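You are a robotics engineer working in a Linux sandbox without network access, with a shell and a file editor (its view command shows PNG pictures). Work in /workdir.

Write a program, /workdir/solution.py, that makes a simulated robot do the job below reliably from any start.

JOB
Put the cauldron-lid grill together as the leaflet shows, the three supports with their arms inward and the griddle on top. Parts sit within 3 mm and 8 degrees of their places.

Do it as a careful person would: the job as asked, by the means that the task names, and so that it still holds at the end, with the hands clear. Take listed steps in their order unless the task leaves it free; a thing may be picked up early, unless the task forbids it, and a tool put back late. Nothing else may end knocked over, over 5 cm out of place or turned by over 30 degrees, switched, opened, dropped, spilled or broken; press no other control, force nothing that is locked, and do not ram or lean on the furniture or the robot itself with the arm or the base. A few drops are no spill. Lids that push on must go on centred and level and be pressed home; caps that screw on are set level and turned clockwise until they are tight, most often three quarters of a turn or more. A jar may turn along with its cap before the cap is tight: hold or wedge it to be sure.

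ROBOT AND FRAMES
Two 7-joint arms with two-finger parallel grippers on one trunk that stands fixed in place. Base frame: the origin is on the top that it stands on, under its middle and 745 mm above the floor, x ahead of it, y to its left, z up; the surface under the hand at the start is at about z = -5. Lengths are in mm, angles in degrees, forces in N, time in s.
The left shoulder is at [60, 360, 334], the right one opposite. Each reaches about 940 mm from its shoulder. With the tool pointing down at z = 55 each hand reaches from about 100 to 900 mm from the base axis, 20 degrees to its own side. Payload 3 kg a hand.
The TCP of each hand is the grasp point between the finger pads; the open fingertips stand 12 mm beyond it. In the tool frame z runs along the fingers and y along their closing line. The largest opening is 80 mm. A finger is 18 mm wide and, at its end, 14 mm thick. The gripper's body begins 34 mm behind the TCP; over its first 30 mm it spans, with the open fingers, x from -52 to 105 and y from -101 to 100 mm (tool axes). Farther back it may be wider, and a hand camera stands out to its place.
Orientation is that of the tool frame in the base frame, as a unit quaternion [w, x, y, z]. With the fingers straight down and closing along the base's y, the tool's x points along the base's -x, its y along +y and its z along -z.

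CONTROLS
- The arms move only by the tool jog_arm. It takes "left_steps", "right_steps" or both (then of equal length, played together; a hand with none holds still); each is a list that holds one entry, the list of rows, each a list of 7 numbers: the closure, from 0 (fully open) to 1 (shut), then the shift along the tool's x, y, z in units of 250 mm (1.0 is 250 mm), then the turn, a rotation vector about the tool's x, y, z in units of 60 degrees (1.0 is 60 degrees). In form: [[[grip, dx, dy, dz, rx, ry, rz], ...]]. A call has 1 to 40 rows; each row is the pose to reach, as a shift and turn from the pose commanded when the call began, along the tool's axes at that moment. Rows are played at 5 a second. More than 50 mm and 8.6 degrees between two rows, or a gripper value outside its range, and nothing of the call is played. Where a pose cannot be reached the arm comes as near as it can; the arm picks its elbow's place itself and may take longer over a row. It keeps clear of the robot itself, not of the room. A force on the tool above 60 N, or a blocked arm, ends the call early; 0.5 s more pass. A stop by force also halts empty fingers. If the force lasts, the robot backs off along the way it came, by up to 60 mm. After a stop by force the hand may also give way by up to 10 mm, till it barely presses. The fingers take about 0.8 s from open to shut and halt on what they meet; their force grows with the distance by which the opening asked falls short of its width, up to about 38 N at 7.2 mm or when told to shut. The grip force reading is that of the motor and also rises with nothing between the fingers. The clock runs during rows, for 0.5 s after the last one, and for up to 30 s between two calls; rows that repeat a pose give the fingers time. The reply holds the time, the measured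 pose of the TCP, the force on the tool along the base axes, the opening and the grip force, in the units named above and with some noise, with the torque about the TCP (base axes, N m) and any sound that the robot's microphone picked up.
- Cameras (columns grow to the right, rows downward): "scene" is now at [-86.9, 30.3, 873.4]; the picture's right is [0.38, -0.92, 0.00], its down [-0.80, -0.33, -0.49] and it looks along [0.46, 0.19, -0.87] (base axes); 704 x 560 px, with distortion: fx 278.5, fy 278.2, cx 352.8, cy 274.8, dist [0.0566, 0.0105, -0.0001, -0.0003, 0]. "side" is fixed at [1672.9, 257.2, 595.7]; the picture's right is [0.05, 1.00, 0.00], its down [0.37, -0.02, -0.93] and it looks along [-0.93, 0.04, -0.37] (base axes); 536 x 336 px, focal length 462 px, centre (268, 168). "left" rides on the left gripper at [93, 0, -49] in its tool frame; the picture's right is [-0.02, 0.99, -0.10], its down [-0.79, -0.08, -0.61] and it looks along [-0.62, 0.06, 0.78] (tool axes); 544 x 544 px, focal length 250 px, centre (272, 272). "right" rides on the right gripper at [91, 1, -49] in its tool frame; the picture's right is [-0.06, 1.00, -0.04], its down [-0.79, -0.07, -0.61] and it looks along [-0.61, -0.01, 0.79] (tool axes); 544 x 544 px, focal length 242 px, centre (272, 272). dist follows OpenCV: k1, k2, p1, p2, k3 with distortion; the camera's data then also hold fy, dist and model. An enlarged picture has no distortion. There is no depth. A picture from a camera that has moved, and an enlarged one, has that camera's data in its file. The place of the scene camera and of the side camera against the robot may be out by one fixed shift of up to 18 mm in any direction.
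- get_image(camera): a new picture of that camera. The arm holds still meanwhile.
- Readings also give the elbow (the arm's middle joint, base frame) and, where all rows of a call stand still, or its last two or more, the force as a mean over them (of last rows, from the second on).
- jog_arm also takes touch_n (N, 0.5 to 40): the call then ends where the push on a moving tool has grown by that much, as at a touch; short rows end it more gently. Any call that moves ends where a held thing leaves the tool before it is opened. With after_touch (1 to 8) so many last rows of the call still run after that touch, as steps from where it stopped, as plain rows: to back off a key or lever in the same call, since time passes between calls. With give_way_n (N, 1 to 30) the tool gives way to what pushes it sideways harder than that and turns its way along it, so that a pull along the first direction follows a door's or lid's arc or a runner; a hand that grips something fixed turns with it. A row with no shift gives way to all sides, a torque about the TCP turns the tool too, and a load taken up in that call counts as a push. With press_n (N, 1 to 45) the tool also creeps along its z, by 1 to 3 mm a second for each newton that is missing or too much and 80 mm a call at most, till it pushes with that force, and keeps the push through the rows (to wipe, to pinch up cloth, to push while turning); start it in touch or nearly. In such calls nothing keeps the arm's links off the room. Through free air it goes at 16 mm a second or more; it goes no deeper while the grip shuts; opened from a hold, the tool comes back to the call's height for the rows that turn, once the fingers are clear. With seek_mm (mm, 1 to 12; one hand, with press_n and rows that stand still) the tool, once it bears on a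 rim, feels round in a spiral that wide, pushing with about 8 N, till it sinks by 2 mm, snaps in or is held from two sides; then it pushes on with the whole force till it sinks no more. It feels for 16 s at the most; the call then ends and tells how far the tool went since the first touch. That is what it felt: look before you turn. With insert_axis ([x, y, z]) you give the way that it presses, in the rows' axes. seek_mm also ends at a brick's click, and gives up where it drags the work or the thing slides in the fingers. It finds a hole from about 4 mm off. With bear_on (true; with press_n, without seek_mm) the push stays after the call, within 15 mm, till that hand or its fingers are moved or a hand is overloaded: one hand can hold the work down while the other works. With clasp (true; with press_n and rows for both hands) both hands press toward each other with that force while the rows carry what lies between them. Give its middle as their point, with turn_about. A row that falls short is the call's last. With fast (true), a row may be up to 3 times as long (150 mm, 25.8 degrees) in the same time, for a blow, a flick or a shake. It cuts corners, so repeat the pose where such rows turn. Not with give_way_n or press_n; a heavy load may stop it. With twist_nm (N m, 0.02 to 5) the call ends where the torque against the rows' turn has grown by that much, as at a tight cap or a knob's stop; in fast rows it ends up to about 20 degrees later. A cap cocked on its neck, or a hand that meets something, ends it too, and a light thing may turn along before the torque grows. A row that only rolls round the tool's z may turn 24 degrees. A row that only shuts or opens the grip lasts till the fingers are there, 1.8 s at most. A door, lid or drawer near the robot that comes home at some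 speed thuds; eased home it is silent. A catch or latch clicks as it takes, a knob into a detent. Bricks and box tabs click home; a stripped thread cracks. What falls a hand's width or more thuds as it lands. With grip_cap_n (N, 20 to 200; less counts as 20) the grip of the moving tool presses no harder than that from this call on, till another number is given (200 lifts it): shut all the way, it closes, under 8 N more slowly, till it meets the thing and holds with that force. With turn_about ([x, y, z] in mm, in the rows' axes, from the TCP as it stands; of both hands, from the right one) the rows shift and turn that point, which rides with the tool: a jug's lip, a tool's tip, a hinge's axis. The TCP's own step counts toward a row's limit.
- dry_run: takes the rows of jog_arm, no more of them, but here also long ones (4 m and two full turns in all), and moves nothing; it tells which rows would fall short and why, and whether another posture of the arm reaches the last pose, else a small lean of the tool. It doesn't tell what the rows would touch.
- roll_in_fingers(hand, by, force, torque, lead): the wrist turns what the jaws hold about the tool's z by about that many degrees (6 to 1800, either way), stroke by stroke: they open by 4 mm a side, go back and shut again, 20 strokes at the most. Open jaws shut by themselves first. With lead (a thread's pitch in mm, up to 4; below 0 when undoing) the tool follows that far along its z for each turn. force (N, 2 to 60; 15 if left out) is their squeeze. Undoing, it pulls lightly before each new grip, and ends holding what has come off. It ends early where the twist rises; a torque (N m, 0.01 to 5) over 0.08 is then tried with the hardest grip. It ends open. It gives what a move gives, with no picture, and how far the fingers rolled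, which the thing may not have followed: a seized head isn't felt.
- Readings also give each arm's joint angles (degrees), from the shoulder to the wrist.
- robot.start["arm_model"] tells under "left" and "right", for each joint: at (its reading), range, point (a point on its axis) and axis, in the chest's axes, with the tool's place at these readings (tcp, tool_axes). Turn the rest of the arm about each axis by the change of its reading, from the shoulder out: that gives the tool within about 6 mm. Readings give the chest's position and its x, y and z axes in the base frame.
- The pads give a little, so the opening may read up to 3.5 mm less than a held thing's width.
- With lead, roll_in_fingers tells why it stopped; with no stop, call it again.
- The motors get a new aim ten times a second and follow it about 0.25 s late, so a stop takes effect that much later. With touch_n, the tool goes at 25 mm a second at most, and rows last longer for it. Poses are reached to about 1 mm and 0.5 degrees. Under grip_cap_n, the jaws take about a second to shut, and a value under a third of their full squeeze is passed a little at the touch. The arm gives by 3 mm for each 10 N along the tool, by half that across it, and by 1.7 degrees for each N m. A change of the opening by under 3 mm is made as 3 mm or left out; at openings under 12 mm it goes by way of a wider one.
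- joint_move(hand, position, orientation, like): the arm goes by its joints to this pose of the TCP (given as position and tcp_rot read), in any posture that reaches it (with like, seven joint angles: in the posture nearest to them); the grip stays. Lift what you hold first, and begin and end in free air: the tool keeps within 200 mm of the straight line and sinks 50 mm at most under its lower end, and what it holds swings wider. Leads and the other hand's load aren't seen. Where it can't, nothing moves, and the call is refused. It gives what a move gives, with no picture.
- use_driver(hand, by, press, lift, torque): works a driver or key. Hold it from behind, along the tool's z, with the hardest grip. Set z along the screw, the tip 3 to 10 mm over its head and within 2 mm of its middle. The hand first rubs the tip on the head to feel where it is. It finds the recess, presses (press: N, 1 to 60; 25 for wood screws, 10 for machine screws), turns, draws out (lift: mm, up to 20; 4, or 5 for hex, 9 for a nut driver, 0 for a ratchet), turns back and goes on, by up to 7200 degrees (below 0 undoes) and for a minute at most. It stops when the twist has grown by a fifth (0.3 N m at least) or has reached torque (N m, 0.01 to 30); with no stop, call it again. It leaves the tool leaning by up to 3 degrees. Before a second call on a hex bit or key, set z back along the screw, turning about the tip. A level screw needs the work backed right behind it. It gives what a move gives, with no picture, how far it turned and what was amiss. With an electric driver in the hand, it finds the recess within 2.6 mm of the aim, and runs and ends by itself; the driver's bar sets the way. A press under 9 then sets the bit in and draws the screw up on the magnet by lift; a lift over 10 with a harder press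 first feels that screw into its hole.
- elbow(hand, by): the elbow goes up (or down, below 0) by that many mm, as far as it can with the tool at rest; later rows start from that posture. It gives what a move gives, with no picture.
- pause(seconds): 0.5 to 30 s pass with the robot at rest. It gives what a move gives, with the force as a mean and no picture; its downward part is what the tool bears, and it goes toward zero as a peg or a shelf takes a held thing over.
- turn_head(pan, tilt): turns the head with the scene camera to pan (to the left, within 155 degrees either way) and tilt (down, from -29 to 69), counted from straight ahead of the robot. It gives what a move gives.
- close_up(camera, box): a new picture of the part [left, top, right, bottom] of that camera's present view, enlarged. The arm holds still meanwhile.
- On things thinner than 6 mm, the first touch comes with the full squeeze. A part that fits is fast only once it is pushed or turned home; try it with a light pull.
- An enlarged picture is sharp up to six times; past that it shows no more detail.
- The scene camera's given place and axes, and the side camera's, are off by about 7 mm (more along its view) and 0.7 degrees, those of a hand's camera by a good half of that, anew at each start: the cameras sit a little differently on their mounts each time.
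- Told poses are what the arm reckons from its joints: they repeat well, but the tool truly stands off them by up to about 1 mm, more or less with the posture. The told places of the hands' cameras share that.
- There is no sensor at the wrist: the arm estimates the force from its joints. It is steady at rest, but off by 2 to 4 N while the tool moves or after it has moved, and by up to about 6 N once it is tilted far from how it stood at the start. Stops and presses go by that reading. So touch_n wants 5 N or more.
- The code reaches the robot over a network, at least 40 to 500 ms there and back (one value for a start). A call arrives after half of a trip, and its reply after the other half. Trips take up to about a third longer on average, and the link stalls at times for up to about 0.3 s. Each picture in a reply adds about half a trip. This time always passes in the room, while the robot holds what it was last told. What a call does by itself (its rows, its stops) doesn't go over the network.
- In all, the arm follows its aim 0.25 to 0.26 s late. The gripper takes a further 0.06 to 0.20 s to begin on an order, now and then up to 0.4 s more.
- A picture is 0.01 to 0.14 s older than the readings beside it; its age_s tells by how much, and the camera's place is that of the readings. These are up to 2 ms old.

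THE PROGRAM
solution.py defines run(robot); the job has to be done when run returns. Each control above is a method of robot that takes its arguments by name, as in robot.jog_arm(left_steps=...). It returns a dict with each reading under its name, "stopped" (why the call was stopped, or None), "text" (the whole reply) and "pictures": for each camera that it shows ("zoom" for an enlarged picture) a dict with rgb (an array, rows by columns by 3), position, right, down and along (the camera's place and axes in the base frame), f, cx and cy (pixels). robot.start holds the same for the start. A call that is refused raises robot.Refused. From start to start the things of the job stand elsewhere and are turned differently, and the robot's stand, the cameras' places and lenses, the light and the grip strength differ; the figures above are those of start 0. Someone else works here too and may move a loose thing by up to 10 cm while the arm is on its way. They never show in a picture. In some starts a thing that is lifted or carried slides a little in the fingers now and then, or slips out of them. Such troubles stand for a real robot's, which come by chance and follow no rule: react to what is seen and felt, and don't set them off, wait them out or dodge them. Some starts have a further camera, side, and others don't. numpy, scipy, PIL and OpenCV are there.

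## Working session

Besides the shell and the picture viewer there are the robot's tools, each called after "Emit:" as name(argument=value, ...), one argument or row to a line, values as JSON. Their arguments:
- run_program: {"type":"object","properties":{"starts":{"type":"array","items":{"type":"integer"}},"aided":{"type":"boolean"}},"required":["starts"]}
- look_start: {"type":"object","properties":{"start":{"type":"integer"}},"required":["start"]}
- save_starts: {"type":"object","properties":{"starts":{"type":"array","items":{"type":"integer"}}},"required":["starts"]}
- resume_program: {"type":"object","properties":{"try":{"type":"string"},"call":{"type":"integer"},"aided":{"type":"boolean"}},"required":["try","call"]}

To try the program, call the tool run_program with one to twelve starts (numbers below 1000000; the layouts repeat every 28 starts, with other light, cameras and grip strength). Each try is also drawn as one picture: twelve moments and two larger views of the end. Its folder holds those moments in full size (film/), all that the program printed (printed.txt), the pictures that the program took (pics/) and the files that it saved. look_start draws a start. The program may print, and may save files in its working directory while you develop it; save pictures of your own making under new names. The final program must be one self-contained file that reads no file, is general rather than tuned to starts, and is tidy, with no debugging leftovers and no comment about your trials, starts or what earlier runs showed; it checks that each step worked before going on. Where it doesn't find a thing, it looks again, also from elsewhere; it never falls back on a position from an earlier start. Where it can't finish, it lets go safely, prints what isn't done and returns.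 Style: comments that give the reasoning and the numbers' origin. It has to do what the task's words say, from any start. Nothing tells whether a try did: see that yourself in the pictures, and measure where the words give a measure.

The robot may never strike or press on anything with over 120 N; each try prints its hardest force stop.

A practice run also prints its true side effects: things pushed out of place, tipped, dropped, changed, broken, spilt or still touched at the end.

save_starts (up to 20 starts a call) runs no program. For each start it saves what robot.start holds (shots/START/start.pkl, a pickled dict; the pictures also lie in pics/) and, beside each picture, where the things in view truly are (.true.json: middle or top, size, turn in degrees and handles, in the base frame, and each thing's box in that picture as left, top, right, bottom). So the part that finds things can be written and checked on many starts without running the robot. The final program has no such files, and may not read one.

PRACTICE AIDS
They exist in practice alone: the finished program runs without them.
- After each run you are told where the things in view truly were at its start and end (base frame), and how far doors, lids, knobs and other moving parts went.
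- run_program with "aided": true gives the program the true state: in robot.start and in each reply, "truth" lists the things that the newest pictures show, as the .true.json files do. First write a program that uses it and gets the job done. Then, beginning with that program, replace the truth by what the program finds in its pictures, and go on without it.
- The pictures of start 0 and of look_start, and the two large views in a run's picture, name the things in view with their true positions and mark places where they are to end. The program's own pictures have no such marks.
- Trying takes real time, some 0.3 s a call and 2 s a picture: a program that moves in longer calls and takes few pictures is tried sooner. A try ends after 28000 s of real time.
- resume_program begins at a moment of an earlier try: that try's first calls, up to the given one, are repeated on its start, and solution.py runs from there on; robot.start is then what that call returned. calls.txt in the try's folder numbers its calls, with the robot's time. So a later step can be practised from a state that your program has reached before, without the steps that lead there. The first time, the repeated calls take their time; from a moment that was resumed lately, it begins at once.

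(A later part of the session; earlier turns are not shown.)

```bash
cd /workdir && cat src/70_job.py dev/hooks.py dev/show.sh
```

```text
# ------------------------------------------------------------------ the job

# Where to try next (along and across the camera's view, mm) after landing on a rim.
# The chamfers catch a part from about 1.5 mm off.
TRIALS = [(0, 0), (0, 0), (1, 0), (-1, 0), (0, 1), (0, -1), (2.2, 0), (-2.2, 0)]


class Job:
    def __init__(self, robot):
        self.robot = robot
        self.troubles = (Setback, robot.Refused)
        self.arms = [Arm(robot, side) for side in ("left", "right")]
        self.fixtures = [(MAST, np.eye(4))] + [(ARM_BASE, pose(arm.shoulder * [1, 1, 0])) for arm in self.arms]
        self.body = self.leaflet = self.scene_error = None
        self.loose, self.placed = [], []
        self.failures = []  # tool poses of grasps that went wrong

    @property
    def table(self):
        return self.body.place[2] - DECK_HEIGHT * self.body.scale

    def others(self, but):
        return [thing for thing in (self.body, *self.loose, *self.placed) if thing is not but]

    def obstacles(self, but=None):
        return self.fixtures + [(thing.shape, thing.at) for thing in (self.leaflet, *self.others(but)) if thing]

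    def assembly(self):
        """The body as it shows under the parts on it; they sit too loosely to measure it by."""
        back = inv(sized(self.body.at, self.body.scale))
        covers = [Cover(thing.kind.shape, back @ sized(thing.at, thing.scale)) for thing in self.placed]
        return Shape(BODY.solids + covers, BODY.lines, self.body.scale)

    def move_body(self, at):
        for thing in self.placed:
            thing.at = at @ inv(self.body.at) @ thing.at
        self.body.at = at

    def to_do(self):
        return STEPS[len(self.placed):]

    def seats(self, kind):
        """The free places for this kind of part, in the body's frame."""
        scale = self.body.scale
        if kind is not SUPPORT:
            return [pose(UP * kind.seat * scale)]
        seats = [pose(scale * socket[:3, 3], socket) for socket in SOCKETS]
        return [seat for seat in seats
                if all(norm(thing.place - (self.body.at @ seat)[:3, 3]) > 20 for thing in self.placed)]

    def seated(self, thing):
        """A part that has missed its pin, socket or lips stands 7 mm or more too high, at one side at least."""
        # Pins and sockets leave no play to speak of. The griddle has some, so it is held
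        # to the 3 mm that are allowed less the error of the measurement.
        play = 1.8 if thing.kind is GRIDDLE else 3.5
        for seat in self.seats(thing.kind):
            miss, points = inv(self.body.at @ seat) @ thing.at, thing.shape.points
            if (norm(miss[:2, 3]) < play and abs(apply(miss, points) - points)[:, 2].max() < 5.5
                    and (thing.kind is not SUPPORT or abs(heading(miss[:, 0])) < 8)):
                return True
        return False

    def clear_view(self, but=None):
        for arm in sorted(self.arms, key=lambda arm: arm.outward * arm.tool[1, 3]):
            if arm is not but:
                arm.park()
        if but:
            but.stand_by()

    # Looking.

    def get_bearings(self):
        """Finds the body and calibrates both hands' cameras on it."""
        self.clear_view()
        body = find_body(overview(self.robot))
        if body is None:
            raise Setback("the grill's body is not in sight")
        for arm in self.arms:
            self.clear_view(but=arm)
            body = calibrate(arm, body)
        self.body = body

    def scene(self):
        """An overview. The first one calibrates the scene camera on the body; later ones check the body."""
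        self.clear_view()
        view, body, shape = overview(self.robot), self.body, self.assembly()
        if self.scene_error is None:
            seen = refine([view], shape, find_again(view, body, shape, 40)[1], [15, 15, 15, 0.7, 0.7, 2])[1]
            self.scene_error = body.at @ inv(seen)
        view.camera = self.scene_error @ view.camera
        if refine([view], shape, body.at, [3, 3, 1, 0.1, 0.1, 1])[0] < 0.45:
            found, at = find_again(view, body, shape, 130)
            if found > 0.45:
                self.move_body(at)
        return view

    def spots(self, radius):
        """Points on the table, 240 mm apart, out to that far from the body."""
        return [np.r_[self.body.place[:2] + shift, self.table]
                for shift in itertools.product(range(-480, 481, 240), repeat=2) if norm(shift) < radius]

    def survey(self):
        """Finds the parts that are still to go on, in an overview."""
        self.loose, seen, wanted = [], [], self.to_do()
        view = self.scene()
        self.leaflet = self.leaflet or find_leaflet(view, self.body.place, self.table)
        view.screen(self.obstacles())

        def lacking(kind, least):
            return sum(thing.kind is kind and thing.found > least for thing in self.loose) < wanted.count(kind)

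        for resting, kind in itertools.product((laid_out, askew), dict.fromkeys(wanted)):
            # From this far, too many dark corners pass for a support that lies flat.
            if lacking(kind, 0.85) and (resting, kind) != (askew, SUPPORT):
                part = Thing(kind, np.eye(4), self.body.scale)
                for thing in judge([view], part, guesses(view, part, resting, self.spots(600), 120, 12)):
                    beyond = max(norm(thing.place - self.body.place) - BOARDS_REACH, 0)
                    seen.append(replace(thing, found=thing.found - beyond / 300))
                self.loose = []
                for thing in sorted(seen, key=lambda thing: -thing.found):
                    if (thing.found > 0.45 and lacking(thing.kind, 0)
                            and not any(same_spot([view], thing, other) for other in self.loose)):
                        self.loose.append(thing)

    def locate(self, arm, thing, reach, least):
        """Looks for the part from two sides, up to reach from where it is thought to be,
        and takes a sighting whose likeness is the least or more."""
        views, obstacles = [], self.obstacles(but=thing)
        for _ in range(2):
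            self.clear_view(but=arm)
            tool = viewpoint(arm, thing, obstacles, views)
            if tool is None:
                return False
            arm.travel(tool)
            views.append(arm.look(thing.points, reach).screen(obstacles))
        seats = [self.body.at @ seat for seat in self.seats(thing.kind)]
        near = norm((thing.middle - self.body.place)[:2]) < reach + 140  # the deck's corners
        seen = pinpoint(views, thing, [at for at in seats if norm((at - thing.at)[:2, 3]) < reach],
                        [self.table, self.body.place[2]] if near else [self.table], reach,
                        [other for other in self.others(thing) if other.kind is thing.kind])
        if seen.found > least:
            thing.at = seen.at
        return seen.found > least

    def track_down(self, arm, thing, close_first=True):
        """Measures the part's pose, also if it has been moved (by 100 mm at most) or has fallen."""
        return (close_first and self.locate(arm, thing, 25, 0.65)
                or self.locate(arm, thing, 140, 0.45) and self.locate(arm, thing, 25, 0.65))

    def next_part(self):
        """The next part to go on. It is sought where it was last seen, then in a new overview,
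        and at last with the hands' cameras all round the body."""
        kind = self.to_do()[0]
        lost = self.body.place
        for anew in (False, True):
            if anew:
                self.survey()
            for _, arm, thing in sorted((self.prospect(thing) for thing in self.loose if thing.kind is kind),
                                        key=lambda prospect: (prospect[2].tries, prospect[0])):
                thing.tries += 1
                if self.track_down(arm, thing):
                    return thing
                self.loose.remove(thing)
                lost = lost if anew else thing.place
        for spot in sorted(self.spots(BOARDS_REACH), key=lambda spot: norm(spot - lost)):
            thing = Thing(kind, pose(spot), self.body.scale)
            if self.track_down(self.handiest(thing), thing, close_first=False):
                self.loose.append(thing)
                return thing
        raise Setback(f"the {kind.name} is not in sight")

    def sight_body(self, arm):
        body, shape, obstacles = self.body, self.assembly(), self.obstacles(but=self.body)
        found, at = refine([arm.look(body.points, 10).screen(obstacles)], shape, body.at, [3, 3, 1, 0.1, 0.1, 1])
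        if found < 0.45:
            found, at = find_again(arm.look(body.points, 110).screen(obstacles), body, shape, 120)
        if found < 0.45:
            raise Setback("the grill's body is no longer where it was")
        self.move_body(at)

    # Handling.

    def offers(self, thing, arms):
        """All plans for the part, the easiest first; the arm that is at work has a small lead."""
        seats = self.seats(thing.kind)
        if thing.kind is SUPPORT and not thing.upright:
            # Its square peg goes in any way round, and once it stands it can be taken anew.
            seats = [seat @ spin(quarter) for seat in seats for quarter in (0, 90, 180, 270)]
        return heapq.merge(*(plans(thing, arm, self.body, seats, self.obstacles(but=thing), self.table, self.failures)
                             for arm in arms), key=lambda plan: plan.cost + 10 * plan.arm.parked)

    def handiest(self, thing):
        return min(self.arms, key=lambda arm: abs(norm(thing.place - arm.shoulder) - 600))

    def prospect(self, thing):
        """How hard the part looks to put on, the arm for it, and the part."""
        best = next(self.offers(thing, self.arms), None)
        return (best.cost, best.arm, thing) if best else (np.inf, self.handiest(thing), thing)

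    def plan(self, thing, arms):
        """The easiest plan that the robot's own check passes."""
        offers = self.offers(thing, arms)
        best = next(offers, None)
        if best is None:
            raise Setback(f"neither hand can take the {thing.kind.name} as it lies")
        arm = best.arm
        self.clear_view(but=arm)
        for plan in itertools.islice((plan for plan in itertools.chain([best], offers) if plan.arm is arm), 40):
            if all(arm.reaches(*(moved(at @ plan.grasp, shift) for shift in (UP * 150, *around(4, 60), *around(4, -2))))
                   for at in (thing.at, self.body.at @ plan.seat)):
                return plan
        return self.plan(thing, [other for other in arms if other is not arm])

    def pick(self, thing, plan):
        arm, way, tool = plan.arm, way_out(thing.kind, thing.at), thing.at @ plan.grasp
        self.failures.append(tool)
        arm.travel(moved(tool, UP * 150))
        arm.opening = plan.opening
        arm.move(moved(tool, way * 60), touch_n=TOUCH)
        # A last look from close by; it leaves the tilt as the two views found it.
        view = arm.look(thing.points, 9).screen(self.obstacles(but=thing))
        at = refine([view], thing.shown, thing.at, [3, 3, 1, 0.03, 0.03, 0.5 if thing.kind is SUPPORT else 0.01])[1]
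        if likeness(view, thing.shown, at) < 0.55 or norm((at - thing.at)[:3, 3]) > 5:
            raise Setback(f"the {thing.kind.name} has moved")
        thing.at, tool = at, at @ plan.grasp
        arm.move(moved(tool, way * 45), touch_n=TOUCH)
        if not arm.line(tool, 25, touch_n=TOUCH) and norm((tool - arm.tool)[:3, 3]) < 4:
            tool = moved(arm.tool, UP * 1.5)  # the fingertips have met what the part lies on
            arm.line(moved(tool, UP * 8), 25)
            arm.line(tool, 25, touch_n=TOUCH)
        arm.expect(tool)
        arm.grip(0)
        load = Load(thing, plan)
        load.check()
        self.failures.pop()
        return load

    def carry(self, load, target):
        """Takes the part over the top of everything else, to above the target."""
        top = 25 + max(other.points[:, 2].max() for other in self.others(load.thing))
        top += 0.5 * angle_between(load.thing.at[:3, 2], target[:3, 2])  # a hand that tips over sweeps lower
        for move, at in ((load.arm.move, load.thing.at), (load.arm.glide, target)):
            load.bring(move, moved(at, UP * max(top - apply(at, load.thing.shape.points)[:, 2].min(), 0)))

    def aim(self, load):
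        """The seat's pose, from a close picture of the pin or socket that leads to it."""
        kind, target = load.thing.kind, self.body.at @ load.plan.seat
        if kind in WIDE:
            return target
        guide = self.placed[STEPS.index(HEAD)] if kind in (RING, CAP) else self.body
        view = load.arm.look(apply(target, [UP * kind.lead / 2]), 20 if kind is SUPPORT else 40)
        found, at = refine([view.screen(self.obstacles(but=guide))], guide.shape, guide.at,
                           [1, 1, 0.5, 0.02, 0.02, 0.02], (1, 0.7, 0.5, 0.35, 0.25))
        if found < 0.3:  # if the hand leans far, the part hides it, and the body's pose has to do
            return target
        return at @ load.plan.seat if guide is self.body else pose([*at[:2, 3], target[2, 3]], target)

    def set_down(self, load, target, aim):
        """Sets the part on its pin or in its socket and lets go; aim tells the target anew for each trial."""
        thing = load.thing
        peep = 50 if thing.kind in (HEAD, RING, CAP) else 20  # so high, the camera sees the pin under it
        for along, across in TRIALS:
            load.bring(load.arm.move, moved(target, UP * (thing.kind.lead * thing.scale + peep)), touch_n=TOUCH)
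            load.sight()
            target = aim(load)
            if thing.kind is not SUPPORT:  # a round part's turn is free
                target = target @ spin(heading((inv(target) @ thing.at)[:, 0]))
            side = unit(load.arm.tool[:3, 1] * [1, 1, 0])
            if load.lower(moved(target, along * np.cross(UP, side) + across * side)):
                return load.release()
        raise Setback(f"the {thing.kind.name} doesn't go down into its place")

    def place(self, load):
        load.bring(load.arm.move, moved(load.home, way_out(load.thing.kind, load.home) * 25), 30)
        self.carry(load, load.thing.at)
        load.sight()
        self.carry(load, self.body.at @ load.plan.seat)
        load.sight()
        if load.thing.kind not in WIDE and angle_between(-load.arm.tool[:3, 2], UP) < 48:
            self.sight_body(load.arm)
        self.carry(load, self.body.at @ load.plan.seat)
        self.set_down(load, self.body.at @ load.plan.seat, self.aim)

    def put_on(self, thing):
        """Takes the part to its seat, or back where it was if that fails. Returns the arm that did it."""
        plan = self.plan(thing, self.arms)
        if thing.kind in WIDE:
            plan.arm.travel(moved(self.body.at @ plan.seat @ plan.grasp, UP * 110))
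            self.sight_body(plan.arm)
        load = self.pick(thing, plan)
        try:
            self.place(load)
        except self.troubles:
            if load.gripped:
                self.carry(load, load.home)
                self.set_down(load, load.home, lambda load: load.home)
            else:  # it has fallen, so the search begins below the hand
                thing.at = moved(thing.at, UP * (self.table + BOARD_HEIGHT - thing.points[:, 2].min()))
            raise
        return plan.arm

    def step(self):
        """Puts the next part on, and sees that it sits right."""
        if self.body is None:
            self.get_bearings()
        thing = self.next_part()
        if not self.seated(thing):
            arm = self.put_on(thing)
            if not (self.track_down(arm, thing) and self.seated(thing)):
                raise Setback(f"the {thing.kind.name} doesn't sit right")
        self.loose.remove(thing)
        self.placed.append(thing)

    def let_go(self):
        """Frees the hands. What they still hold is first lowered till it bears on something."""
        for arm in self.arms:
            if arm.opening == 0:
                arm.settle()
                if arm.gap > 5:
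                    arm.line(moved(arm.tool, UP * (self.table - arm.tool[2, 3])), 25, touch_n=TOUCH)
                arm.grip(arm.gap + 18)
            arm.rise()


def run(robot):
    job, setbacks = Job(robot), 0
    while job.to_do() and setbacks < 6:
        try:
            job.let_go()
            job.step()
            setbacks = 0
        except job.troubles as trouble:
            print(f"Trying again: {trouble}.")
            setbacks += 1
    with contextlib.suppress(*job.troubles):
        job.let_go()
        job.clear_view()
    missing = ", ".join(kind.name for kind in job.to_do())
    print(f"Not put on: {missing}." if missing else "The grill is together.")


# ======== dev hooks
import time as _time, pickle as _pickle, traceback as _tb, sys as _sys
np.set_printoptions(precision=2, suppress=True, linewidth=200)
_T0=_time.time(); _N=[0]; _TRUTH={}
def _log(*a): print('[%4.0f]'%(_time.time()-_T0),*a)
def _pp(m): return '%s %s'%(m[:3,3].round(2),turn_vector(m).round(2))
def _sol(sh): return next((n for n,k in globals().items() if isinstance(k,Kind) and k.shape.solids is sh.solids or isinstance(k,Shape) and k.solids is sh.solids),'BODY' if sh.lines is BODY.lines else 'HAND')
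def _save(view,items,label):
    _N[0]+=1
    _pickle.dump(dict(png=cv2.imencode('.png',view.rgb)[1],cam=(view.camera,view.f,view.centre),label=label,items=[(_sol(s),s.scale,a) for s,a in items],screens=[(_sol(c.shape),c.shape.scale,inv(c.back)) for c,_,_ in view.screens],gap=getattr(view,'gap',0),truth=getattr(view,'truth',None)),open('v%03d.pkl'%_N[0],'wb'))
    return _N[0]
_refine=refine
def refine(views,shape,at,*a):
    found,r=_refine(views,shape,at,*a)
    name=_sys._getframe(1).f_code.co_name
    if name in ('pick','sight_body','aim','scene'):
        n=[_save(v,[(shape,r)],'%s %.2f'%(name,found)) for v in views if name!='scene']
        _log('  fit',name,n,'found %.2f'%found,(r-at)[:3,3],turn_vector(r@inv(at)),'like %.2f'%likeness(views[0],shape,r) if name=='pick' else '')
    return found,r
_judge=judge
def _off(t,truth):
    P=t.shape.points; c=apply(t.at,(P.min(0)+P.max(0))/2)
    d=[c-x['centre'] for x in truth or [] if x['name'].endswith(t.kind.name)]
    return min(d,key=norm).round() if d else ''
def judge(views,part,poses):
    r=_judge(views,part,poses)
    if _sys._getframe(1).f_code.co_name=='polish': return r
    n=[_save(v,[(t.shown,t.at) for t in r[:1]],part.kind.name+' %.2f'%(r[0].found if r else 0)) for v in views if v.size[0]<1000]
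    _log('  find',part.kind.name,n,[round(float(likeness(v,r[0].shown,r[0].at)),2) for v in views if r],*['%.2f %s tilt %.0f;'%(t.found,t.place.round(1),angle_between(t.at[:3,2],UP)) for t in r[:4 if part.kind is SUPPORT else 2]],'off',_off(r[0],getattr(views[-1],'truth',None)) if r else '')
    return r
_polish=polish
def polish(views,t):
    r=_polish(views,t)
    if r is not t: _log('  polished %.2f -> %.2f'%(t.found,r.found),r.place.round(1),'tilt %.0f'%angle_between(r.at[:3,2],UP),'off',_off(r,getattr(views[-1],'truth',None)))
    return r
def _wrap(cls,name,before=None,after=None):
    old=getattr(cls,name)
    def new(self,*a,**k):
        if before: before(self,*a,**k)
        r=old(self,*a,**k)
        if after: after(r,self,*a,**k)
        return r
    setattr(cls,name,new)
_wrap(Arm,'read',after=lambda r,arm,reply:setattr(arm,'text',reply.get('text','')))
_wrap(Arm,'reaches',after=lambda r,arm,*a:r or _log('   dry run fails',arm.side,_pp(a[-1])))
def _sound(arm): return ' '.join(l for l in arm.text.split('\n') if 'sound' in l or 'heard' in l)
def _played(r,arm,tools,**o):
    e=arm.tool[:3,3]-tools[-1][:3,3]
    _log('    %s n%d ->%s err %s rot %.1f gap %.1f F %s'%(arm.side[0],len(tools),tools[-1][:3,3].round(1),e.round(1),norm(turn_vector(inv(tools[-1])@arm.tool)),arm.gap,arm.force.round(0)),'T' if o else '',(arm.stopped or '')[:120].replace('the force on the tool changed by as much as was asked','TOUCH').split('; the comm')[0],_sound(arm))
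_wrap(Arm,'play',after=_played)
def _looked(r,arm,*a,**k): r.gap=arm.gap; r.truth=_TRUTH.get('last')
_wrap(Arm,'look',after=_looked)
_wrap(Arm,'travel',after=lambda r,arm,*a:_log('    travel',arm.side,arm.joints.round()))
_wrap(Job,'plan',after=lambda r,j,t,*a,**k:_log(' plan',t.kind.name,r.arm.side,'cost %.1f width %.1f pitch %.0f yaw %.0f'%(r.cost,r.width,np.degrees(np.arcsin(r.grasp[2,0])),heading(-(t.at@r.grasp)[:,0])),'seat',_pp(r.seat)))
_wrap(Job,'step',before=lambda j:_log('STEP',j.to_do()[0].name))
def _seated(r,j,t):
    m=min((inv(j.body.at@s)@t.at for s in j.seats(t.kind)),key=lambda m:norm(m[:3,3]))
    if norm(m[:3,3])<30: _log(' seated',r,m[:3,3].round(1),'tilt %.1f yaw %.0f'%(angle_between(m[:3,2],UP),heading(m[:,0])))
_wrap(Job,'seated',after=_seated)
_fh=fit_held; _FH=[]
def fit_held(view,shape,tool,held):
    r=_fh(view,shape,tool,held); _FH.append((r[0],view,shape,r[1])); return r
def _held(load,_old=Load.sight):
    _FH.clear(); held=load.held
    try: return _old(load)
    finally:
        f,v,s,a=max(_FH,key=lambda e:e[0])
        _log('  held',load.thing.kind.name,_save(v,[(s,a)],'held %.2f'%f),'first %.2f best %.2f'%(_FH[0][0],f),_pp(inv(load.arm.tool)@a@inv(held)))
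Load.sight=_held
_wrap(Load,'lower',after=lambda r,l,t:_log('  lowered',r,(l.thing.at-t)[:3,3].round(1)))
_overview=overview
_OV=[None]
def overview(robot):
    _OV[0]=None; _OV[0]=_overview(robot); return _OV[0]
def _surveyed(r,j,*a,**k):
    _log('survey',_save(_OV[0],[(t.shape,t.at) for t in [j.body,j.leaflet,*j.loose] if t],'survey'),[(t.kind.name[-4:],round(float(t.found),2)) for t in j.loose],'leaflet',bool(j.leaflet)); _OV[0]=None
_wrap(Job,'survey',after=_surveyed)
_calibrate=calibrate
def calibrate(arm,body):
    b=_calibrate(arm,body); _log('calibrated',arm.side,_pp(arm.mount_error),'body',_pp(b.at),'%.4f'%b.scale); return b
_si=Setback.__init__
def _sinit(self,*a):
    _si(self,*a); _log('SETBACK',*a)
Setback.__init__=_sinit
class _Robot:
    def __init__(s,r): s.r=r
    def __getattr__(s,n): return getattr(s.r,n)
    def close_up(s,**k):
        x=s.r.close_up(**k); _TRUTH['last']=x.get('truth'); return x
_run=run
def run(robot):
    try: _run(_Robot(robot))
    except Exception: _tb.print_exc(file=_sys.stdout)
    _log('END cpu %.0f'%_time.process_time())
    print('\n'*3000)
#!/bin/bash
# show.sh RUN : short digest of all starts of a run
for d in /workdir/runs/$1_start*; do echo "== $(basename $d)"; grep -v '^$' $d/printed.txt | grep -E "${2:-SETBACK|lowered False|seated False|END|grill is|Not put|TOUCH|Error|left the tool|Trying}" | cut -c1-${3:-190}; done
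```

Emit:
run_program(
  starts=[26,25,6,22,8,14,15,21],
  aided=true,
)

```text
start 26: the program ran to its end; ended at 822 s after 520 calls; force stops 0; side effects: none; picture: runs/024_start26/film.png
truly, at the start (base frame, mm): grill body middle [321.0, -301.0, 43.0], turned -36.0 degrees; drip pan middle [128.0, -107.0, 20.0], turned 25.0 degrees; burner head middle [503.0, -319.0, 35.0], turned -162.0 degrees; flame ring middle [640.0, -483.0, 16.0], turned 64.0 degrees; burner cap middle [577.0, -441.0, 17.0], turned -169.0 degrees; lid support middle [198.0, 68.0, 58.0], turned 52.0 degrees; lid support middle [241.0, 34.0, 58.0], turned 52.0 degrees; lid support middle [284.0, 0.0, 58.0], turned 52.0 degrees; cauldron lid griddle middle [696.0, -294.0, 36.0], turned -132.0 degrees; grill leaflet middle [765.0, -115.0, 128.0], turned -38.0 degrees; burner parts board middle [625.0, -359.0, 5.0], turned -38.0 degrees
truly, at the end (base frame, mm): grill body middle [321.0, -301.0, 43.0], turned -36.0 degrees; drip pan middle [323.0, -297.0, 60.0], turned 48.0 degrees; burner head middle [323.0, -298.0, 90.0], turned -179.0 degrees; flame ring middle [323.0, -298.0, 102.0], turned 88.0 degrees; burner cap middle [324.0, -298.0, 115.0], turned -145.0 degrees; lid support middle [250.0, -290.0, 98.0], turned 174.0 degrees; lid support middle [353.0, -364.0, 98.0], turned -66.0 degrees; lid support middle [366.0, -239.0, 98.0], turned 54.0 degrees; cauldron lid griddle middle [321.0, -298.0, 163.0], turned 88.0 degrees

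start 25: the program ran to its end; ended at 808 s after 524 calls; force stops 0; side effects: none; picture: runs/024_start25/film.png
truly, at the start (base frame, mm): grill body middle [367.0, 218.0, 40.0], turned 31.0 degrees; drip pan middle [211.0, 66.0, 18.0], turned -87.0 degrees; burner head middle [579.0, 245.0, 33.0], turned 56.0 degrees; flame ring middle [532.0, 308.0, 15.0], turned -178.0 degrees; burner cap middle [717.0, 315.0, 12.0], turned 148.0 degrees; lid support middle [47.0, 145.0, 54.0], turned 127.0 degrees; lid support middle [89.0, 177.0, 54.0], turned 127.0 degrees; lid support middle [132.0, 209.0, 54.0], turned 127.0 degrees; cauldron lid griddle middle [572.0, 470.0, 34.0], turned -19.0 degrees; grill leaflet middle [401.0, 619.0, 130.0], turned 34.0 degrees; burner parts board middle [576.0, 384.0, 3.0], turned 41.0 degrees
truly, at the end (base frame, mm): grill body middle [367.0, 218.0, 40.0], turned 31.0 degrees; drip pan middle [365.0, 223.0, 57.0], turned -110.0 degrees; burner head middle [365.0, 221.0, 86.0], turned 73.0 degrees; flame ring middle [366.0, 221.0, 97.0], turned -162.0 degrees; burner cap middle [366.0, 221.0, 110.0], turned -3.0 degrees; lid support middle [330.0, 160.0, 94.0], turned -119.0 degrees; lid support middle [329.0, 283.0, 94.0], turned 121.0 degrees; lid support middle [436.0, 223.0, 94.0], turned 1.0 degrees; cauldron lid griddle middle [366.0, 221.0, 157.0], turned -61.0 degrees

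start 6: the program ran to its end; ended at 845 s after 509 calls; force stops 0; side effects: none; picture: runs/024_start6/film.png
truly, at the start (base frame, mm): grill body middle [564.0, 87.0, 39.0], turned 10.0 degrees; drip pan middle [260.0, -35.0, 16.0], turned -149.0 degrees; burner head middle [751.0, 55.0, 31.0], turned -87.0 degrees; flame ring middle [890.0, 86.0, 12.0], turned 8.0 degrees; burner cap middle [707.0, 134.0, 12.0], turned 46.0 degrees; lid support middle [234.0, 118.0, 54.0], turned 100.0 degrees; lid support middle [289.0, 127.0, 54.0], turned 100.0 degrees; lid support middle [343.0, 137.0, 54.0], turned 100.0 degrees; cauldron lid griddle middle [859.0, 219.0, 32.0], turned -44.0 degrees; grill leaflet middle [747.0, 440.0, 125.0], turned 7.0 degrees; burner parts board middle [803.0, 166.0, 0.0], turned 8.0 degrees; grill parts board middle [303.0, 39.0, 8.0], turned 10.0 degrees
truly, at the end (base frame, mm): grill body middle [564.0, 87.0, 39.0], turned 10.0 degrees; drip pan middle [563.0, 92.0, 56.0], turned -109.0 degrees; burner head middle [562.0, 91.0, 87.0], turned -92.0 degrees; flame ring middle [562.0, 91.0, 98.0], turned 44.0 degrees; burner cap middle [562.0, 91.0, 112.0], turned 42.0 degrees; lid support middle [507.0, 43.0, 94.0], turned -140.0 degrees; lid support middle [633.0, 66.0, 95.0], turned -19.0 degrees; lid support middle [549.0, 163.0, 94.0], turned 101.0 degrees; cauldron lid griddle middle [564.0, 89.0, 160.0], turned -64.0 degrees

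start 22: the program ran to its end; ended at 446 s after 219 calls; force stops 0; side effects: none; picture: runs/024_start22/film.png
truly, at the start (base frame, mm): grill body middle [510.0, 120.0, 37.0], turned -174.0 degrees; drip pan middle [798.0, 253.0, 13.0], turned 157.0 degrees; burner head middle [289.0, 161.0, 27.0], turned 54.0 degrees; flame ring middle [214.0, 158.0, 8.0], turned 99.0 degrees; burner cap middle [145.0, 94.0, 8.0], turned -141.0 degrees; lid support middle [871.0, 90.0, 53.0], turned -80.0 degrees; lid support middle [813.0, 79.0, 53.0], turned -80.0 degrees; lid support middle [756.0, 68.0, 53.0], turned -80.0 degrees; cauldron lid griddle middle [257.0, -10.0, 28.0], turned 176.0 degrees; grill leaflet middle [419.0, -205.0, 113.0], turned -164.0 degrees
truly, at the end (base frame, mm): grill body middle [510.0, 120.0, 37.0], turned -174.0 degrees; drip pan middle [510.0, 115.0, 56.0], turned 133.0 degrees; burner head middle [289.0, 161.0, 27.0], turned 54.0 degrees; flame ring middle [214.0, 158.0, 8.0], turned 99.0 degrees; burner cap middle [145.0, 94.0, 8.0], turned -141.0 degrees; lid support middle [871.0, 90.0, 52.0], turned -80.0 degrees; lid support middle [813.0, 79.0, 52.0], turned -80.0 degrees; lid support middle [756.0, 69.0, 52.0], turned -80.0 degrees; cauldron lid griddle middle [257.0, -10.0, 28.0], turned 176.0 degrees

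start 8: the program ran to its end; ended at 800 s after 515 calls; force stops 0; side effects: none; picture: runs/024_start8/film.png
truly, at the start (base frame, mm): grill body middle [411.0, 109.0, 37.0], turned 119.0 degrees; drip pan middle [166.0, 3.0, 16.0], turned -144.0 degrees; burner head middle [559.0, 244.0, 30.0], turned 119.0 degrees; flame ring middle [466.0, 365.0, 12.0], turned -117.0 degrees; burner cap middle [656.0, 272.0, 12.0], turned -16.0 degrees; lid support middle [67.0, 135.0, 52.0], turned 121.0 degrees; lid support middle [113.0, 163.0, 52.0], turned 121.0 degrees; lid support middle [158.0, 190.0, 52.0], turned 121.0 degrees; cauldron lid griddle middle [618.0, 469.0, 31.0], turned -29.0 degrees; grill leaflet middle [373.0, 596.0, 124.0], turned 32.0 degrees; burner parts board middle [584.0, 353.0, 1.0], turned 32.0 degrees
truly, at the end (base frame, mm): grill body middle [411.0, 109.0, 37.0], turned 119.0 degrees; drip pan middle [407.0, 108.0, 54.0], turned -176.0 degrees; burner head middle [407.0, 106.0, 83.0], turned 117.0 degrees; flame ring middle [407.0, 106.0, 94.0], turned -148.0 degrees; burner cap middle [407.0, 106.0, 107.0], turned -48.0 degrees; lid support middle [467.0, 71.0, 90.0], turned -31.0 degrees; lid support middle [409.0, 177.0, 90.0], turned 89.0 degrees; lid support middle [346.0, 73.0, 90.0], turned -151.0 degrees; cauldron lid griddle middle [408.0, 107.0, 153.0], turned -75.0 degrees

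start 14: the program ran to its end; ended at 786 s after 510 calls; force stops 0; side effects: none; picture: runs/024_start14/film.png
truly, at the start (base frame, mm): grill body middle [376.0, -204.0, 35.0], turned -38.0 degrees; drip pan middle [134.0, -110.0, 12.0], turned -114.0 degrees; burner head middle [415.0, -375.0, 22.0], turned -131.0 degrees; flame ring middle [579.0, -426.0, 7.0], turned 178.0 degrees; burner cap middle [607.0, -509.0, 7.0], turned -13.0 degrees; lid support middle [212.0, 59.0, 50.0], turned 52.0 degrees; lid support middle [256.0, 24.0, 50.0], turned 52.0 degrees; lid support middle [300.0, -10.0, 50.0], turned 52.0 degrees; cauldron lid griddle middle [680.0, -308.0, 27.0], turned -45.0 degrees; grill leaflet middle [741.0, -71.0, 115.0], turned -39.0 degrees; burner parts board middle [599.0, -345.0, -5.0], turned -36.0 degrees
truly, at the end (base frame, mm): grill body middle [376.0, -204.0, 35.0], turned -38.0 degrees; drip pan middle [379.0, -201.0, 52.0], turned -76.0 degrees; burner head middle [378.0, -200.0, 83.0], turned -109.0 degrees; flame ring middle [378.0, -201.0, 95.0], turned -70.0 degrees; burner cap middle [378.0, -201.0, 108.0], turned 35.0 degrees; lid support middle [406.0, -270.0, 91.0], turned -68.0 degrees; lid support middle [424.0, -142.0, 91.0], turned 52.0 degrees; lid support middle [305.0, -190.0, 91.0], turned 172.0 degrees; cauldron lid griddle middle [378.0, -201.0, 157.0], turned 53.0 degrees

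start 15: the program ran to its end; ended at 886 s after 605 calls; force stops 0; side effects: none; picture: runs/024_start15/film.png
truly, at the start (base frame, mm): grill body middle [416.0, 146.0, 40.0], turned 36.0 degrees; drip pan middle [328.0, -83.0, 17.0], turned 142.0 degrees; burner head middle [565.0, 207.0, 30.0], turned 52.0 degrees; flame ring middle [716.0, 372.0, 11.0], turned 2.0 degrees; burner cap middle [749.0, 304.0, 12.0], turned -2.0 degrees; lid support middle [121.0, 44.0, 55.0], turned 127.0 degrees; lid support middle [166.0, 78.0, 55.0], turned 127.0 degrees; lid support middle [211.0, 112.0, 55.0], turned 127.0 degrees; cauldron lid griddle middle [551.0, 385.0, 31.0], turned -115.0 degrees; grill leaflet middle [391.0, 525.0, 124.0], turned 36.0 degrees; burner parts board middle [609.0, 324.0, 0.0], turned 33.0 degrees
truly, at the end (base frame, mm): grill body middle [416.0, 146.0, 40.0], turned 36.0 degrees; drip pan middle [413.0, 149.0, 58.0], turned 164.0 degrees; burner head middle [414.0, 149.0, 88.0], turned 29.0 degrees; flame ring middle [414.0, 149.0, 100.0], turned -22.0 degrees; burner cap middle [414.0, 149.0, 114.0], turned -25.0 degrees; lid support middle [384.0, 81.0, 96.0], turned -114.0 degrees; lid support middle [489.0, 158.0, 96.0], turned 6.0 degrees; lid support middle [369.0, 209.0, 96.0], turned 126.0 degrees; cauldron lid griddle middle [414.0, 150.0, 163.0], turned -153.0 degrees

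start 21: the program ran to its end; ended at 787 s after 523 calls; force stops 0; side effects: none; picture: runs/024_start21/film.png
truly, at the start (base frame, mm): grill body middle [441.0, 159.0, 42.0], turned 35.0 degrees; drip pan middle [294.0, -23.0, 20.0], turned 92.0 degrees; burner head middle [606.0, 183.0, 34.0], turned -3.0 degrees; flame ring middle [653.0, 281.0, 16.0], turned 67.0 degrees; burner cap middle [788.0, 290.0, 16.0], turned -106.0 degrees; lid support middle [126.0, 56.0, 57.0], turned 129.0 degrees; lid support middle [168.0, 90.0, 57.0], turned 129.0 degrees; lid support middle [210.0, 124.0, 57.0], turned 129.0 degrees; cauldron lid griddle middle [617.0, 424.0, 35.0], turned -77.0 degrees; grill leaflet middle [457.0, 555.0, 129.0], turned 32.0 degrees; burner parts board middle [643.0, 327.0, 4.0], turned 36.0 degrees; grill parts board middle [224.0, 22.0, 12.0], turned 39.0 degrees
truly, at the end (base frame, mm): grill body middle [441.0, 159.0, 42.0], turned 35.0 degrees; drip pan middle [438.0, 163.0, 59.0], turned 127.0 degrees; burner head middle [438.0, 162.0, 89.0], turned -12.0 degrees; flame ring middle [438.0, 162.0, 100.0], turned 42.0 degrees; burner cap middle [438.0, 162.0, 113.0], turned -130.0 degrees; lid support middle [409.0, 97.0, 96.0], turned -115.0 degrees; lid support middle [397.0, 221.0, 97.0], turned 126.0 degrees; lid support middle [510.0, 169.0, 96.0], turned 5.0 degrees; cauldron lid griddle middle [438.0, 163.0, 161.0], turned -116.0 degrees
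```

```bash
cd /workdir; dev/show.sh 024; grep -v '^$' runs/024_start22/printed.txt | sed -n '/STEP burner head/,$p' | cut -c1-200 | head -90
```

```text
== 024_start14
The grill is together.
[ 972] END cpu 136
== 024_start15
[ 402] SETBACK the burner head has moved
Trying again: the burner head has moved.
[ 593]     l n5 ->[749.6 303.6 151. ] err [-0.3 -0.4 -2.8] rot 0.1 gap 0.0 F [-2.  2. -1.]  stopped in row 5 (left hand): the held thing left the tool 
[ 593] SETBACK the left hand did not arrive (stopped in row 5 (left hand): the held thing left the tool; the commanded pose is now the measured one)
[ 593] SETBACK the burner cap is not in the fingers
Trying again: the burner cap is not in the fingers.
[ 949]     l n5 ->[550.5 386.   75.4] err [ 0.3 -0.1  0.2] rot 0.1 gap 3.8 F [ 1.  2. -1.]  stopped in row 5 (left hand): the held thing left the tool 
[ 949] SETBACK the left hand did not arrive (stopped in row 5 (left hand): the held thing left the tool; the commanded pose is now the measured one)
[ 949] SETBACK the griddle is not in the fingers
Trying again: the griddle is not in the fingers.
The grill is together.
[1033] END cpu 158
== 024_start21
[ 358]     l n10 ->[294.4 -22.6  25.8] err [-0.3  0.  -0.3] rot 0.4 gap 52.8 F [-0. -1.  0.] T stopped in row 10 (left hand): TOUCH 
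[ 947]     l n3 ->[437.6 162.6 178.7] err [ 0.1 -0.8  5.7] rot 0.3 gap 26.9 F [-0.  0. -2.] T stopped in row 3 (left hand): TOUCH 
[ 950]     l n3 ->[437.6 162.6 178.7] err [0.  0.  5.4] rot 0.4 gap 26.9 F [ 0. -0. -1.] T stopped in row 3 (left hand): TOUCH 
[ 950]   lowered False [ 0.3 -0.2  4.9]
The grill is together.
[ 986] END cpu 149
== 024_start22
[ 385]     l n15 ->[510.3 115.1  61. ] err [ 0.2 -0.  15.3] rot 0.3 gap 37.5 F [ 1. -2. -4.] T stopped in row 11 (left hand): TOUCH 
[ 388]     l n7 ->[510.3 115.1  61. ] err [-0.3 -0.3  0.9] rot 0.3 gap 37.5 F [-2. -1.  0.] T stopped in row 7 (left hand): TOUCH 
[ 474] SETBACK neither hand can take the burner head as it lies
Trying again: neither hand can take the burner head as it lies.
[ 517] SETBACK neither hand can take the burner head as it lies
Trying again: neither hand can take the burner head as it lies.
[ 554] SETBACK neither hand can take the burner head as it lies
Trying again: neither hand can take the burner head as it lies.
[ 592] SETBACK neither hand can take the burner head as it lies
Trying again: neither hand can take the burner head as it lies.
[ 628] SETBACK neither hand can take the burner head as it lies
Trying again: neither hand can take the burner head as it lies.
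[ 669] SETBACK neither hand can take the burner head as it lies
Trying again: neither hand can take the burner head as it lies.
Not put on: burner head, flame ring, burner cap, lid support, lid support, lid support, griddle.
[ 679] END cpu 211
== 024_start25
[ 555]     l n2 ->[366.8 221.  118.4] err [ 0.  -0.1  1.4] rot 0.5 gap 54.1 F [ 2. -1.  0.] T stopped in row 2 (left hand): TOUCH 
[ 917]     l n4 ->[367.1 220.6 180.8] err [-0.   0.4  1.7] rot 0.1 gap 26.1 F [ 2. -2. -4.] T stopped in row 4 (left hand): TOUCH 
The grill is together.
[ 935] END cpu 116
== 024_start26
The grill is together.
[ 914] END cpu 104
== 024_start6
[ 473]     l n7 ->[559.8  91.  105.7] err [0.3 0.2 0.7] rot 0.4 gap 52.8 F [ 1. -0. -1.] T stopped in row 7 (left hand): TOUCH 
[ 525]     l n9 ->[706.8 133.5  17.7] err [-0.2 -1.   1.2] rot 0.2 gap 76.1 F [ 1. -1. -0.] T stopped in row 9 (left hand): TOUCH 
The grill is together.
[ 944] END cpu 114
== 024_start8
[ 599]     l n2 ->[407.9 105.7 112.9] err [-0.3 -0.2  0.5] rot 0.3 gap 53.0 F [ 1. -0.  1.] T stopped in row 2 (left hand): TOUCH 
The grill is together.
[ 955] END cpu 133
[ 402] STEP burner head
[ 420]     l n5 ->[ 266.1 -146.6  163.6] err [-1.2 -0.6 -0.7] rot 0.2 gap 79.5 F [-2. -2. -0.]   
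[ 420]     travel left [ 57.  14.  11. 128.  -4.  38.  11.]
[ 422]     l n5 ->[ 265.4 -147.   350. ] err [0.3 0.3 0.6] rot 0.2 gap 79.5 F [-1. -3.  1.]   
[ 426]     l n4 ->[ 419.8 -103.6  207.4] err [-0.5 -0.7 -0.9] rot 0.5 gap 79.5 F [ 0. -2.  1.]   
[ 426]     travel left [  47.   16.    3.  116.   15.   50. -110.]
[ 426]   find burner head [11, 12] [0.58, 0.37] 0.48 [ 291.2 -185.5    2.3] tilt 4; 0.24 [ 274.7 -159.3   -0.3] tilt 3; off [   1. -345.    1.]
[ 429]   find burner head [13, 14] [0.61, 0.28] 0.44 [ 288.7 -186.1   -4.2] tilt 12; 0.15 [ 274.7 -137.7   45.5] tilt 28; off [  -5. -344.   -6.]
[ 431]   polished 0.44 -> 0.61 [ 289.  -190.2   -0.2] tilt 20 off [  -5. -344.   -3.]
[ 434]     l n4 ->[ 419.7 -104.7  350. ] err [-0.6  0.4  0.9] rot 0.2 gap 79.5 F [-0. -2. -1.]   
[ 437]     l n6 ->[ 324.9 -114.4  143.1] err [ 0.4 -0.6 -0.7] rot 0.2 gap 79.5 F [-1. -1.  2.]   
[ 437]     travel left [ 55.  15.   5. 132.  20.  28. -78.]
[ 439]     l n6 ->[ 325.7 -115.2  350. ] err [-0.4  0.1  0.8] rot 0.3 gap 79.5 F [-1. -2.  1.]   
[ 442]     l n5 ->[ 251.6 -162.1  163.6] err [ 0.2  0.6 -0. ] rot 0.2 gap 79.5 F [-1.  0.  1.]   
[ 442]     travel left [ 56.  16.  14. 126.  -6.  39.  44.]
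[ 444]   find burner head [15, 16] [0.33, 0.44] 0.38 [ 284.4 -177.8    0.2] tilt 2; 0.29 [ 412.1 -148.2    1.1] tilt 1; off [  -4. -338.   -1.]
[ 449]   find burner head [17, 18] [0.46, 0.72] 0.59 [ 288.6 -186.6    7.7] tilt 20; 0.41 [ 403.4 -152.1   11.8] tilt 11; off [  -4. -339.    5.]
[ 454]     l n5 ->[ 252.1 -161.5  350. ] err [ 0.3  0.6 -0.6] rot 0.1 gap 79.5 F [-1. -1.  1.]   
[ 456]     l n7 ->[ 263.5 -143.5  350. ] err [ 0.2 -0.4 -0.7] rot 0.1 gap 79.5 F [-0. -2. -0.]   
[ 457]     l n5 ->[ 263.5 -143.5  168.7] err [-0.5  0.2  0.3] rot 0.2 gap 79.5 F [0. 0. 1.]   
[ 457]     travel left [ 56.  13.  12. 129.  -5.  39.  11.]
[ 458]     l n5 ->[ 263.2 -142.9  350. ] err [ 0.9 -0.3  0.3] rot 0.5 gap 79.5 F [-1. -1.  1.]   
[ 462]     l n4 ->[ 417.2 -100.5  212.5] err [ 1.1 -0.3 -0.1] rot 0.4 gap 79.5 F [-2. -1.  2.]   
[ 462]     travel left [  47.   15.    3.  117.   14.   51. -110.]
[ 463]   find burner head [19, 20] [0.55, 0.39] 0.47 [ 290.6 -185.3    2.4] tilt 3; 0.25 [ 275.7 -162.8    1.3] tilt 1; off [   0. -345.    2.]
[ 464]   find burner head [21, 22] [0.12, 0.54] 0.33 [ 286.2 -194.4    4.4] tilt 29; 0.30 [ 275.5 -161.3   26.4] tilt 31; off [  -1. -343.    0.]
[ 465]   polished 0.33 -> 0.69 [ 284.8 -195.8    2.4] tilt 29 off [  -6. -344.   -2.]
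[ 466]   polished 0.30 -> 0.32 [ 275.4 -160.5   26.9] tilt 32 off [  -9. -335.   22.]
[ 474] SETBACK neither hand can take the burner head as it lies
Trying again: neither hand can take the burner head as it lies.
[ 481]     l n4 ->[ 418.4 -101.2  350. ] err [-0.6 -0.1 -0.4] rot 0.2 gap 79.5 F [ 0. -2.  1.]   
[ 481] STEP burner head
[ 494]     l n6 ->[ 320.6 -116.5  141.3] err [ 0.   0.5 -0.8] rot 0.4 gap 79.5 F [-0. -4.  2.]   
[ 494]     travel left [ 55.  15.   5. 132.  20.  28. -77.]
[ 496]     l n6 ->[ 321.1 -116.1  350. ] err [0.3 0.4 0.6] rot 0.2 gap 79.5 F [ 1. -1.  2.]   
[ 500]     l n3 ->[ 197.6 -135.6  243.7] err [0.  0.2 0.1] rot 0.2 gap 79.5 F [ 0. -1.  2.]   
[ 500]     travel left [ 54.   1.  21. 132.  -0.  48.  45.]
[ 501]   find burner head [23, 24] [0.47, 0.5] 0.48 [ 283.7 -197.8    0.8] tilt 30; off [  -6. -346.   -3.]
[ 502]   polished 0.48 -> 0.67 [ 281.8 -193.4    2. ] tilt 30 off [  -7. -341.   -2.]
[ 503]   find burner head [25, 26] [0.4, 0.48] 0.44 [ 290.7 -189.8    4.9] tilt 31; off [  -4. -339.    0.]
[ 504]   polished 0.44 -> 0.56 [ 292.8 -191.1    4.4] tilt 34 off [  -4. -339.   -1.]
[ 517] SETBACK neither hand can take the burner head as it lies
Trying again: neither hand can take the burner head as it lies.
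[ 524]     l n3 ->[ 197.5 -135.1  350. ] err [ 0.5  0.4 -0.1] rot 0.3 gap 79.5 F [-1. -1.  1.]   
[ 524] STEP burner head
[ 537]     l n7 ->[ 260.  -145.9  350. ] err [-0.6 -0.3  0.3] rot 0.2 gap 79.5 F [-2. -2. -0.]   
[ 539]     l n5 ->[ 260.  -145.9  161.2] err [ 0.7 -0.7 -0.1] rot 0.2 gap 79.5 F [-2. -4.  1.]   
[ 539]     travel left [ 55.  14.  14. 128.  -6.  38.  12.]
[ 540]     l n5 ->[ 260.7 -145.9  350. ] err [-0.6 -0.2  0.2] rot 0.1 gap 79.5 F [-0. -2.  1.]   
[ 544]     l n4 ->[ 413.7 -103.   205. ] err [0.8 0.1 0.8] rot 0.2 gap 79.5 F [-1. -1.  1.]   
[ 544]     travel left [  46.   16.    4.  117.   14.   50. -109.]
[ 545]   find burner head [27, 28] [0.32, 0.46] 0.39 [ 283.9 -197.3    3.4] tilt 35; 0.30 [ 261.1 -186.4   -2.5] tilt 5; off [  -6. -343.   -2.]
[ 545]   polished 0.39 -> 0.66 [ 283.7 -197.1    3.4] tilt 33 off [  -5. -344.   -2.]
[ 546]   polished 0.30 -> 0.39 [ 261.4 -187.1   -3. ] tilt 8 off [ -30. -345.   -4.]
[ 547]   find burner head [29, 30] [0.75, 0.32] 0.54 [ 296.7 -188.9    2.4] tilt 30; 0.18 [ 274.  -135.1   45.8] tilt 31; off [  -4. -343.   -2.]
[ 554] SETBACK neither hand can take the burner head as it lies
Trying again: neither hand can take the burner head as it lies.
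[ 560]     l n4 ->[ 414.2 -103.   350. ] err [ 0.3  0.5 -0.2] rot 0.2 gap 79.5 F [-1. -2.  0.]   
[ 560] STEP burner head
[ 574]     l n6 ->[ 320.6 -116.3  141.5] err [-1.2  0.3 -0.3] rot 0.4 gap 79.5 F [-1. -1.  2.]   
[ 574]     travel left [ 48.  15.  12. 133.  16.  28. -74.]
[ 576]     l n6 ->[ 319.7 -116.2  350. ] err [ 0.3  0.1 -0.1] rot 0.2 gap 79.5 F [-3. -3.  1.]   
[ 580]     l n3 ->[ 197.6 -135.4  243.9] err [-0.4 -0.   0.3] rot 0.3 gap 79.5 F [-1. -1.  2.]   
[ 580]     travel left [ 53.   1.  22. 132.  -0.  48.  45.]
[ 580]   find burner head [31, 32] [0.39, 0.53] 0.46 [ 282.6 -198.4    1.8] tilt 32; off [  -6. -346.   -3.]
[ 582]   polished 0.46 -> 0.67 [ 280.1 -193.     0.5] tilt 27 off [  -8. -342.   -3.]
[ 583]   find burner head [33, 34] [0.42, 0.48] 0.45 [ 291.  -189.6    5. ] tilt 31; 0.26 [ 275.9 -164.5   23.9] tilt 28; off [  -4. -339.    0.]
[ 584]   polished 0.45 -> 0.59 [ 293.  -190.9    4.2] tilt 34 off [  -4. -339.   -1.]
[ 592] SETBACK neither hand can take the burner head as it lies
Trying again: neither hand can take the burner head as it lies.
[ 598]     l n3 ->[ 197.1 -135.1  350. ] err [ 0.4 -0.6  0.2] rot 0.1 gap 79.5 F [-0. -2.  1.]   
[ 598] STEP burner head
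[ 611]     l n7 ->[ 259.5 -146.6  350. ] err [-0.   0.3 -0.8] rot 0.4 gap 79.5 F [-1. -4.  2.]   
[ 612]     l n5 ->[ 259.5 -146.6  160.3] err [ 1.2 -0.8  0.1] rot 0.4 gap 79.5 F [-1. -3.  3.]   
[ 612]     travel left [ 54.  14.  14. 128.  -6.  38.  13.]
[ 614]     l n5 ->[ 261. -147.  350.] err [ 0.3  0.5 -0.2] rot 0.1 gap 79.5 F [-1. -3.  2.]   
[ 617]     l n4 ->[ 413.2 -103.6  204.1] err [ 0.6 -0.   0.4] rot 0.3 gap 79.5 F [-1. -2.  2.]   
[ 617]     travel left [  46.   16.    4.  117.   14.   50. -110.]
[ 618]   find burner head [35, 36] [0.63, 0.45] 0.54 [ 282.5 -196.5    1. ] tilt 30; 0.29 [ 262.4 -185.9   -2.4] tilt 6; off [  -6. -344.   -3.]
[ 618]   polished 0.54 -> 0.67 [ 284.2 -195.8    2.5] tilt 29 off [  -6. -344.   -2.]
[ 620]   find burner head [37, 38] [0.1, 0.52] 0.31 [ 289.5 -192.6    7.4] tilt 28; 0.17 [ 256.9 -143.4   42.4] tilt 23; off [   3. -341.    3.]
[ 621]   polished 0.31 -> 0.49 [ 288.  -197.5   11.1] tilt 29 off [   1. -346.    7.]
[ 628] SETBACK neither hand can take the burner head as it lies
Trying again: neither hand can take the burner head as it lies.
[ 635]     l n4 ->[ 413.9 -103.5  350. ] err [-0.4 -0.2  0.2] rot 0.2 gap 79.5 F [ 0. -1. -0.]   
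[ 635] STEP burner head
[ 648]     l n6 ->[ 320.4 -116.5  141.4] err [ 1.3 -0.1 -0.1] rot 0.3 gap 79.5 F [-2. -2.  2.]   
[ 648]     travel left [ 55.  15.   5. 133.  20.  28. -77.]
[ 650]     l n6 ->[ 321.9 -116.6  350. ] err [-0.3 -0.6  0.2] rot 0.1 gap 79.5 F [-2. -3.  1.]   
[ 653]     l n3 ->[ 197.4 -135.6  243.9] err [0.  0.4 0.6] rot 0.4 gap 79.5 F [-2. -3.  2.]   
```

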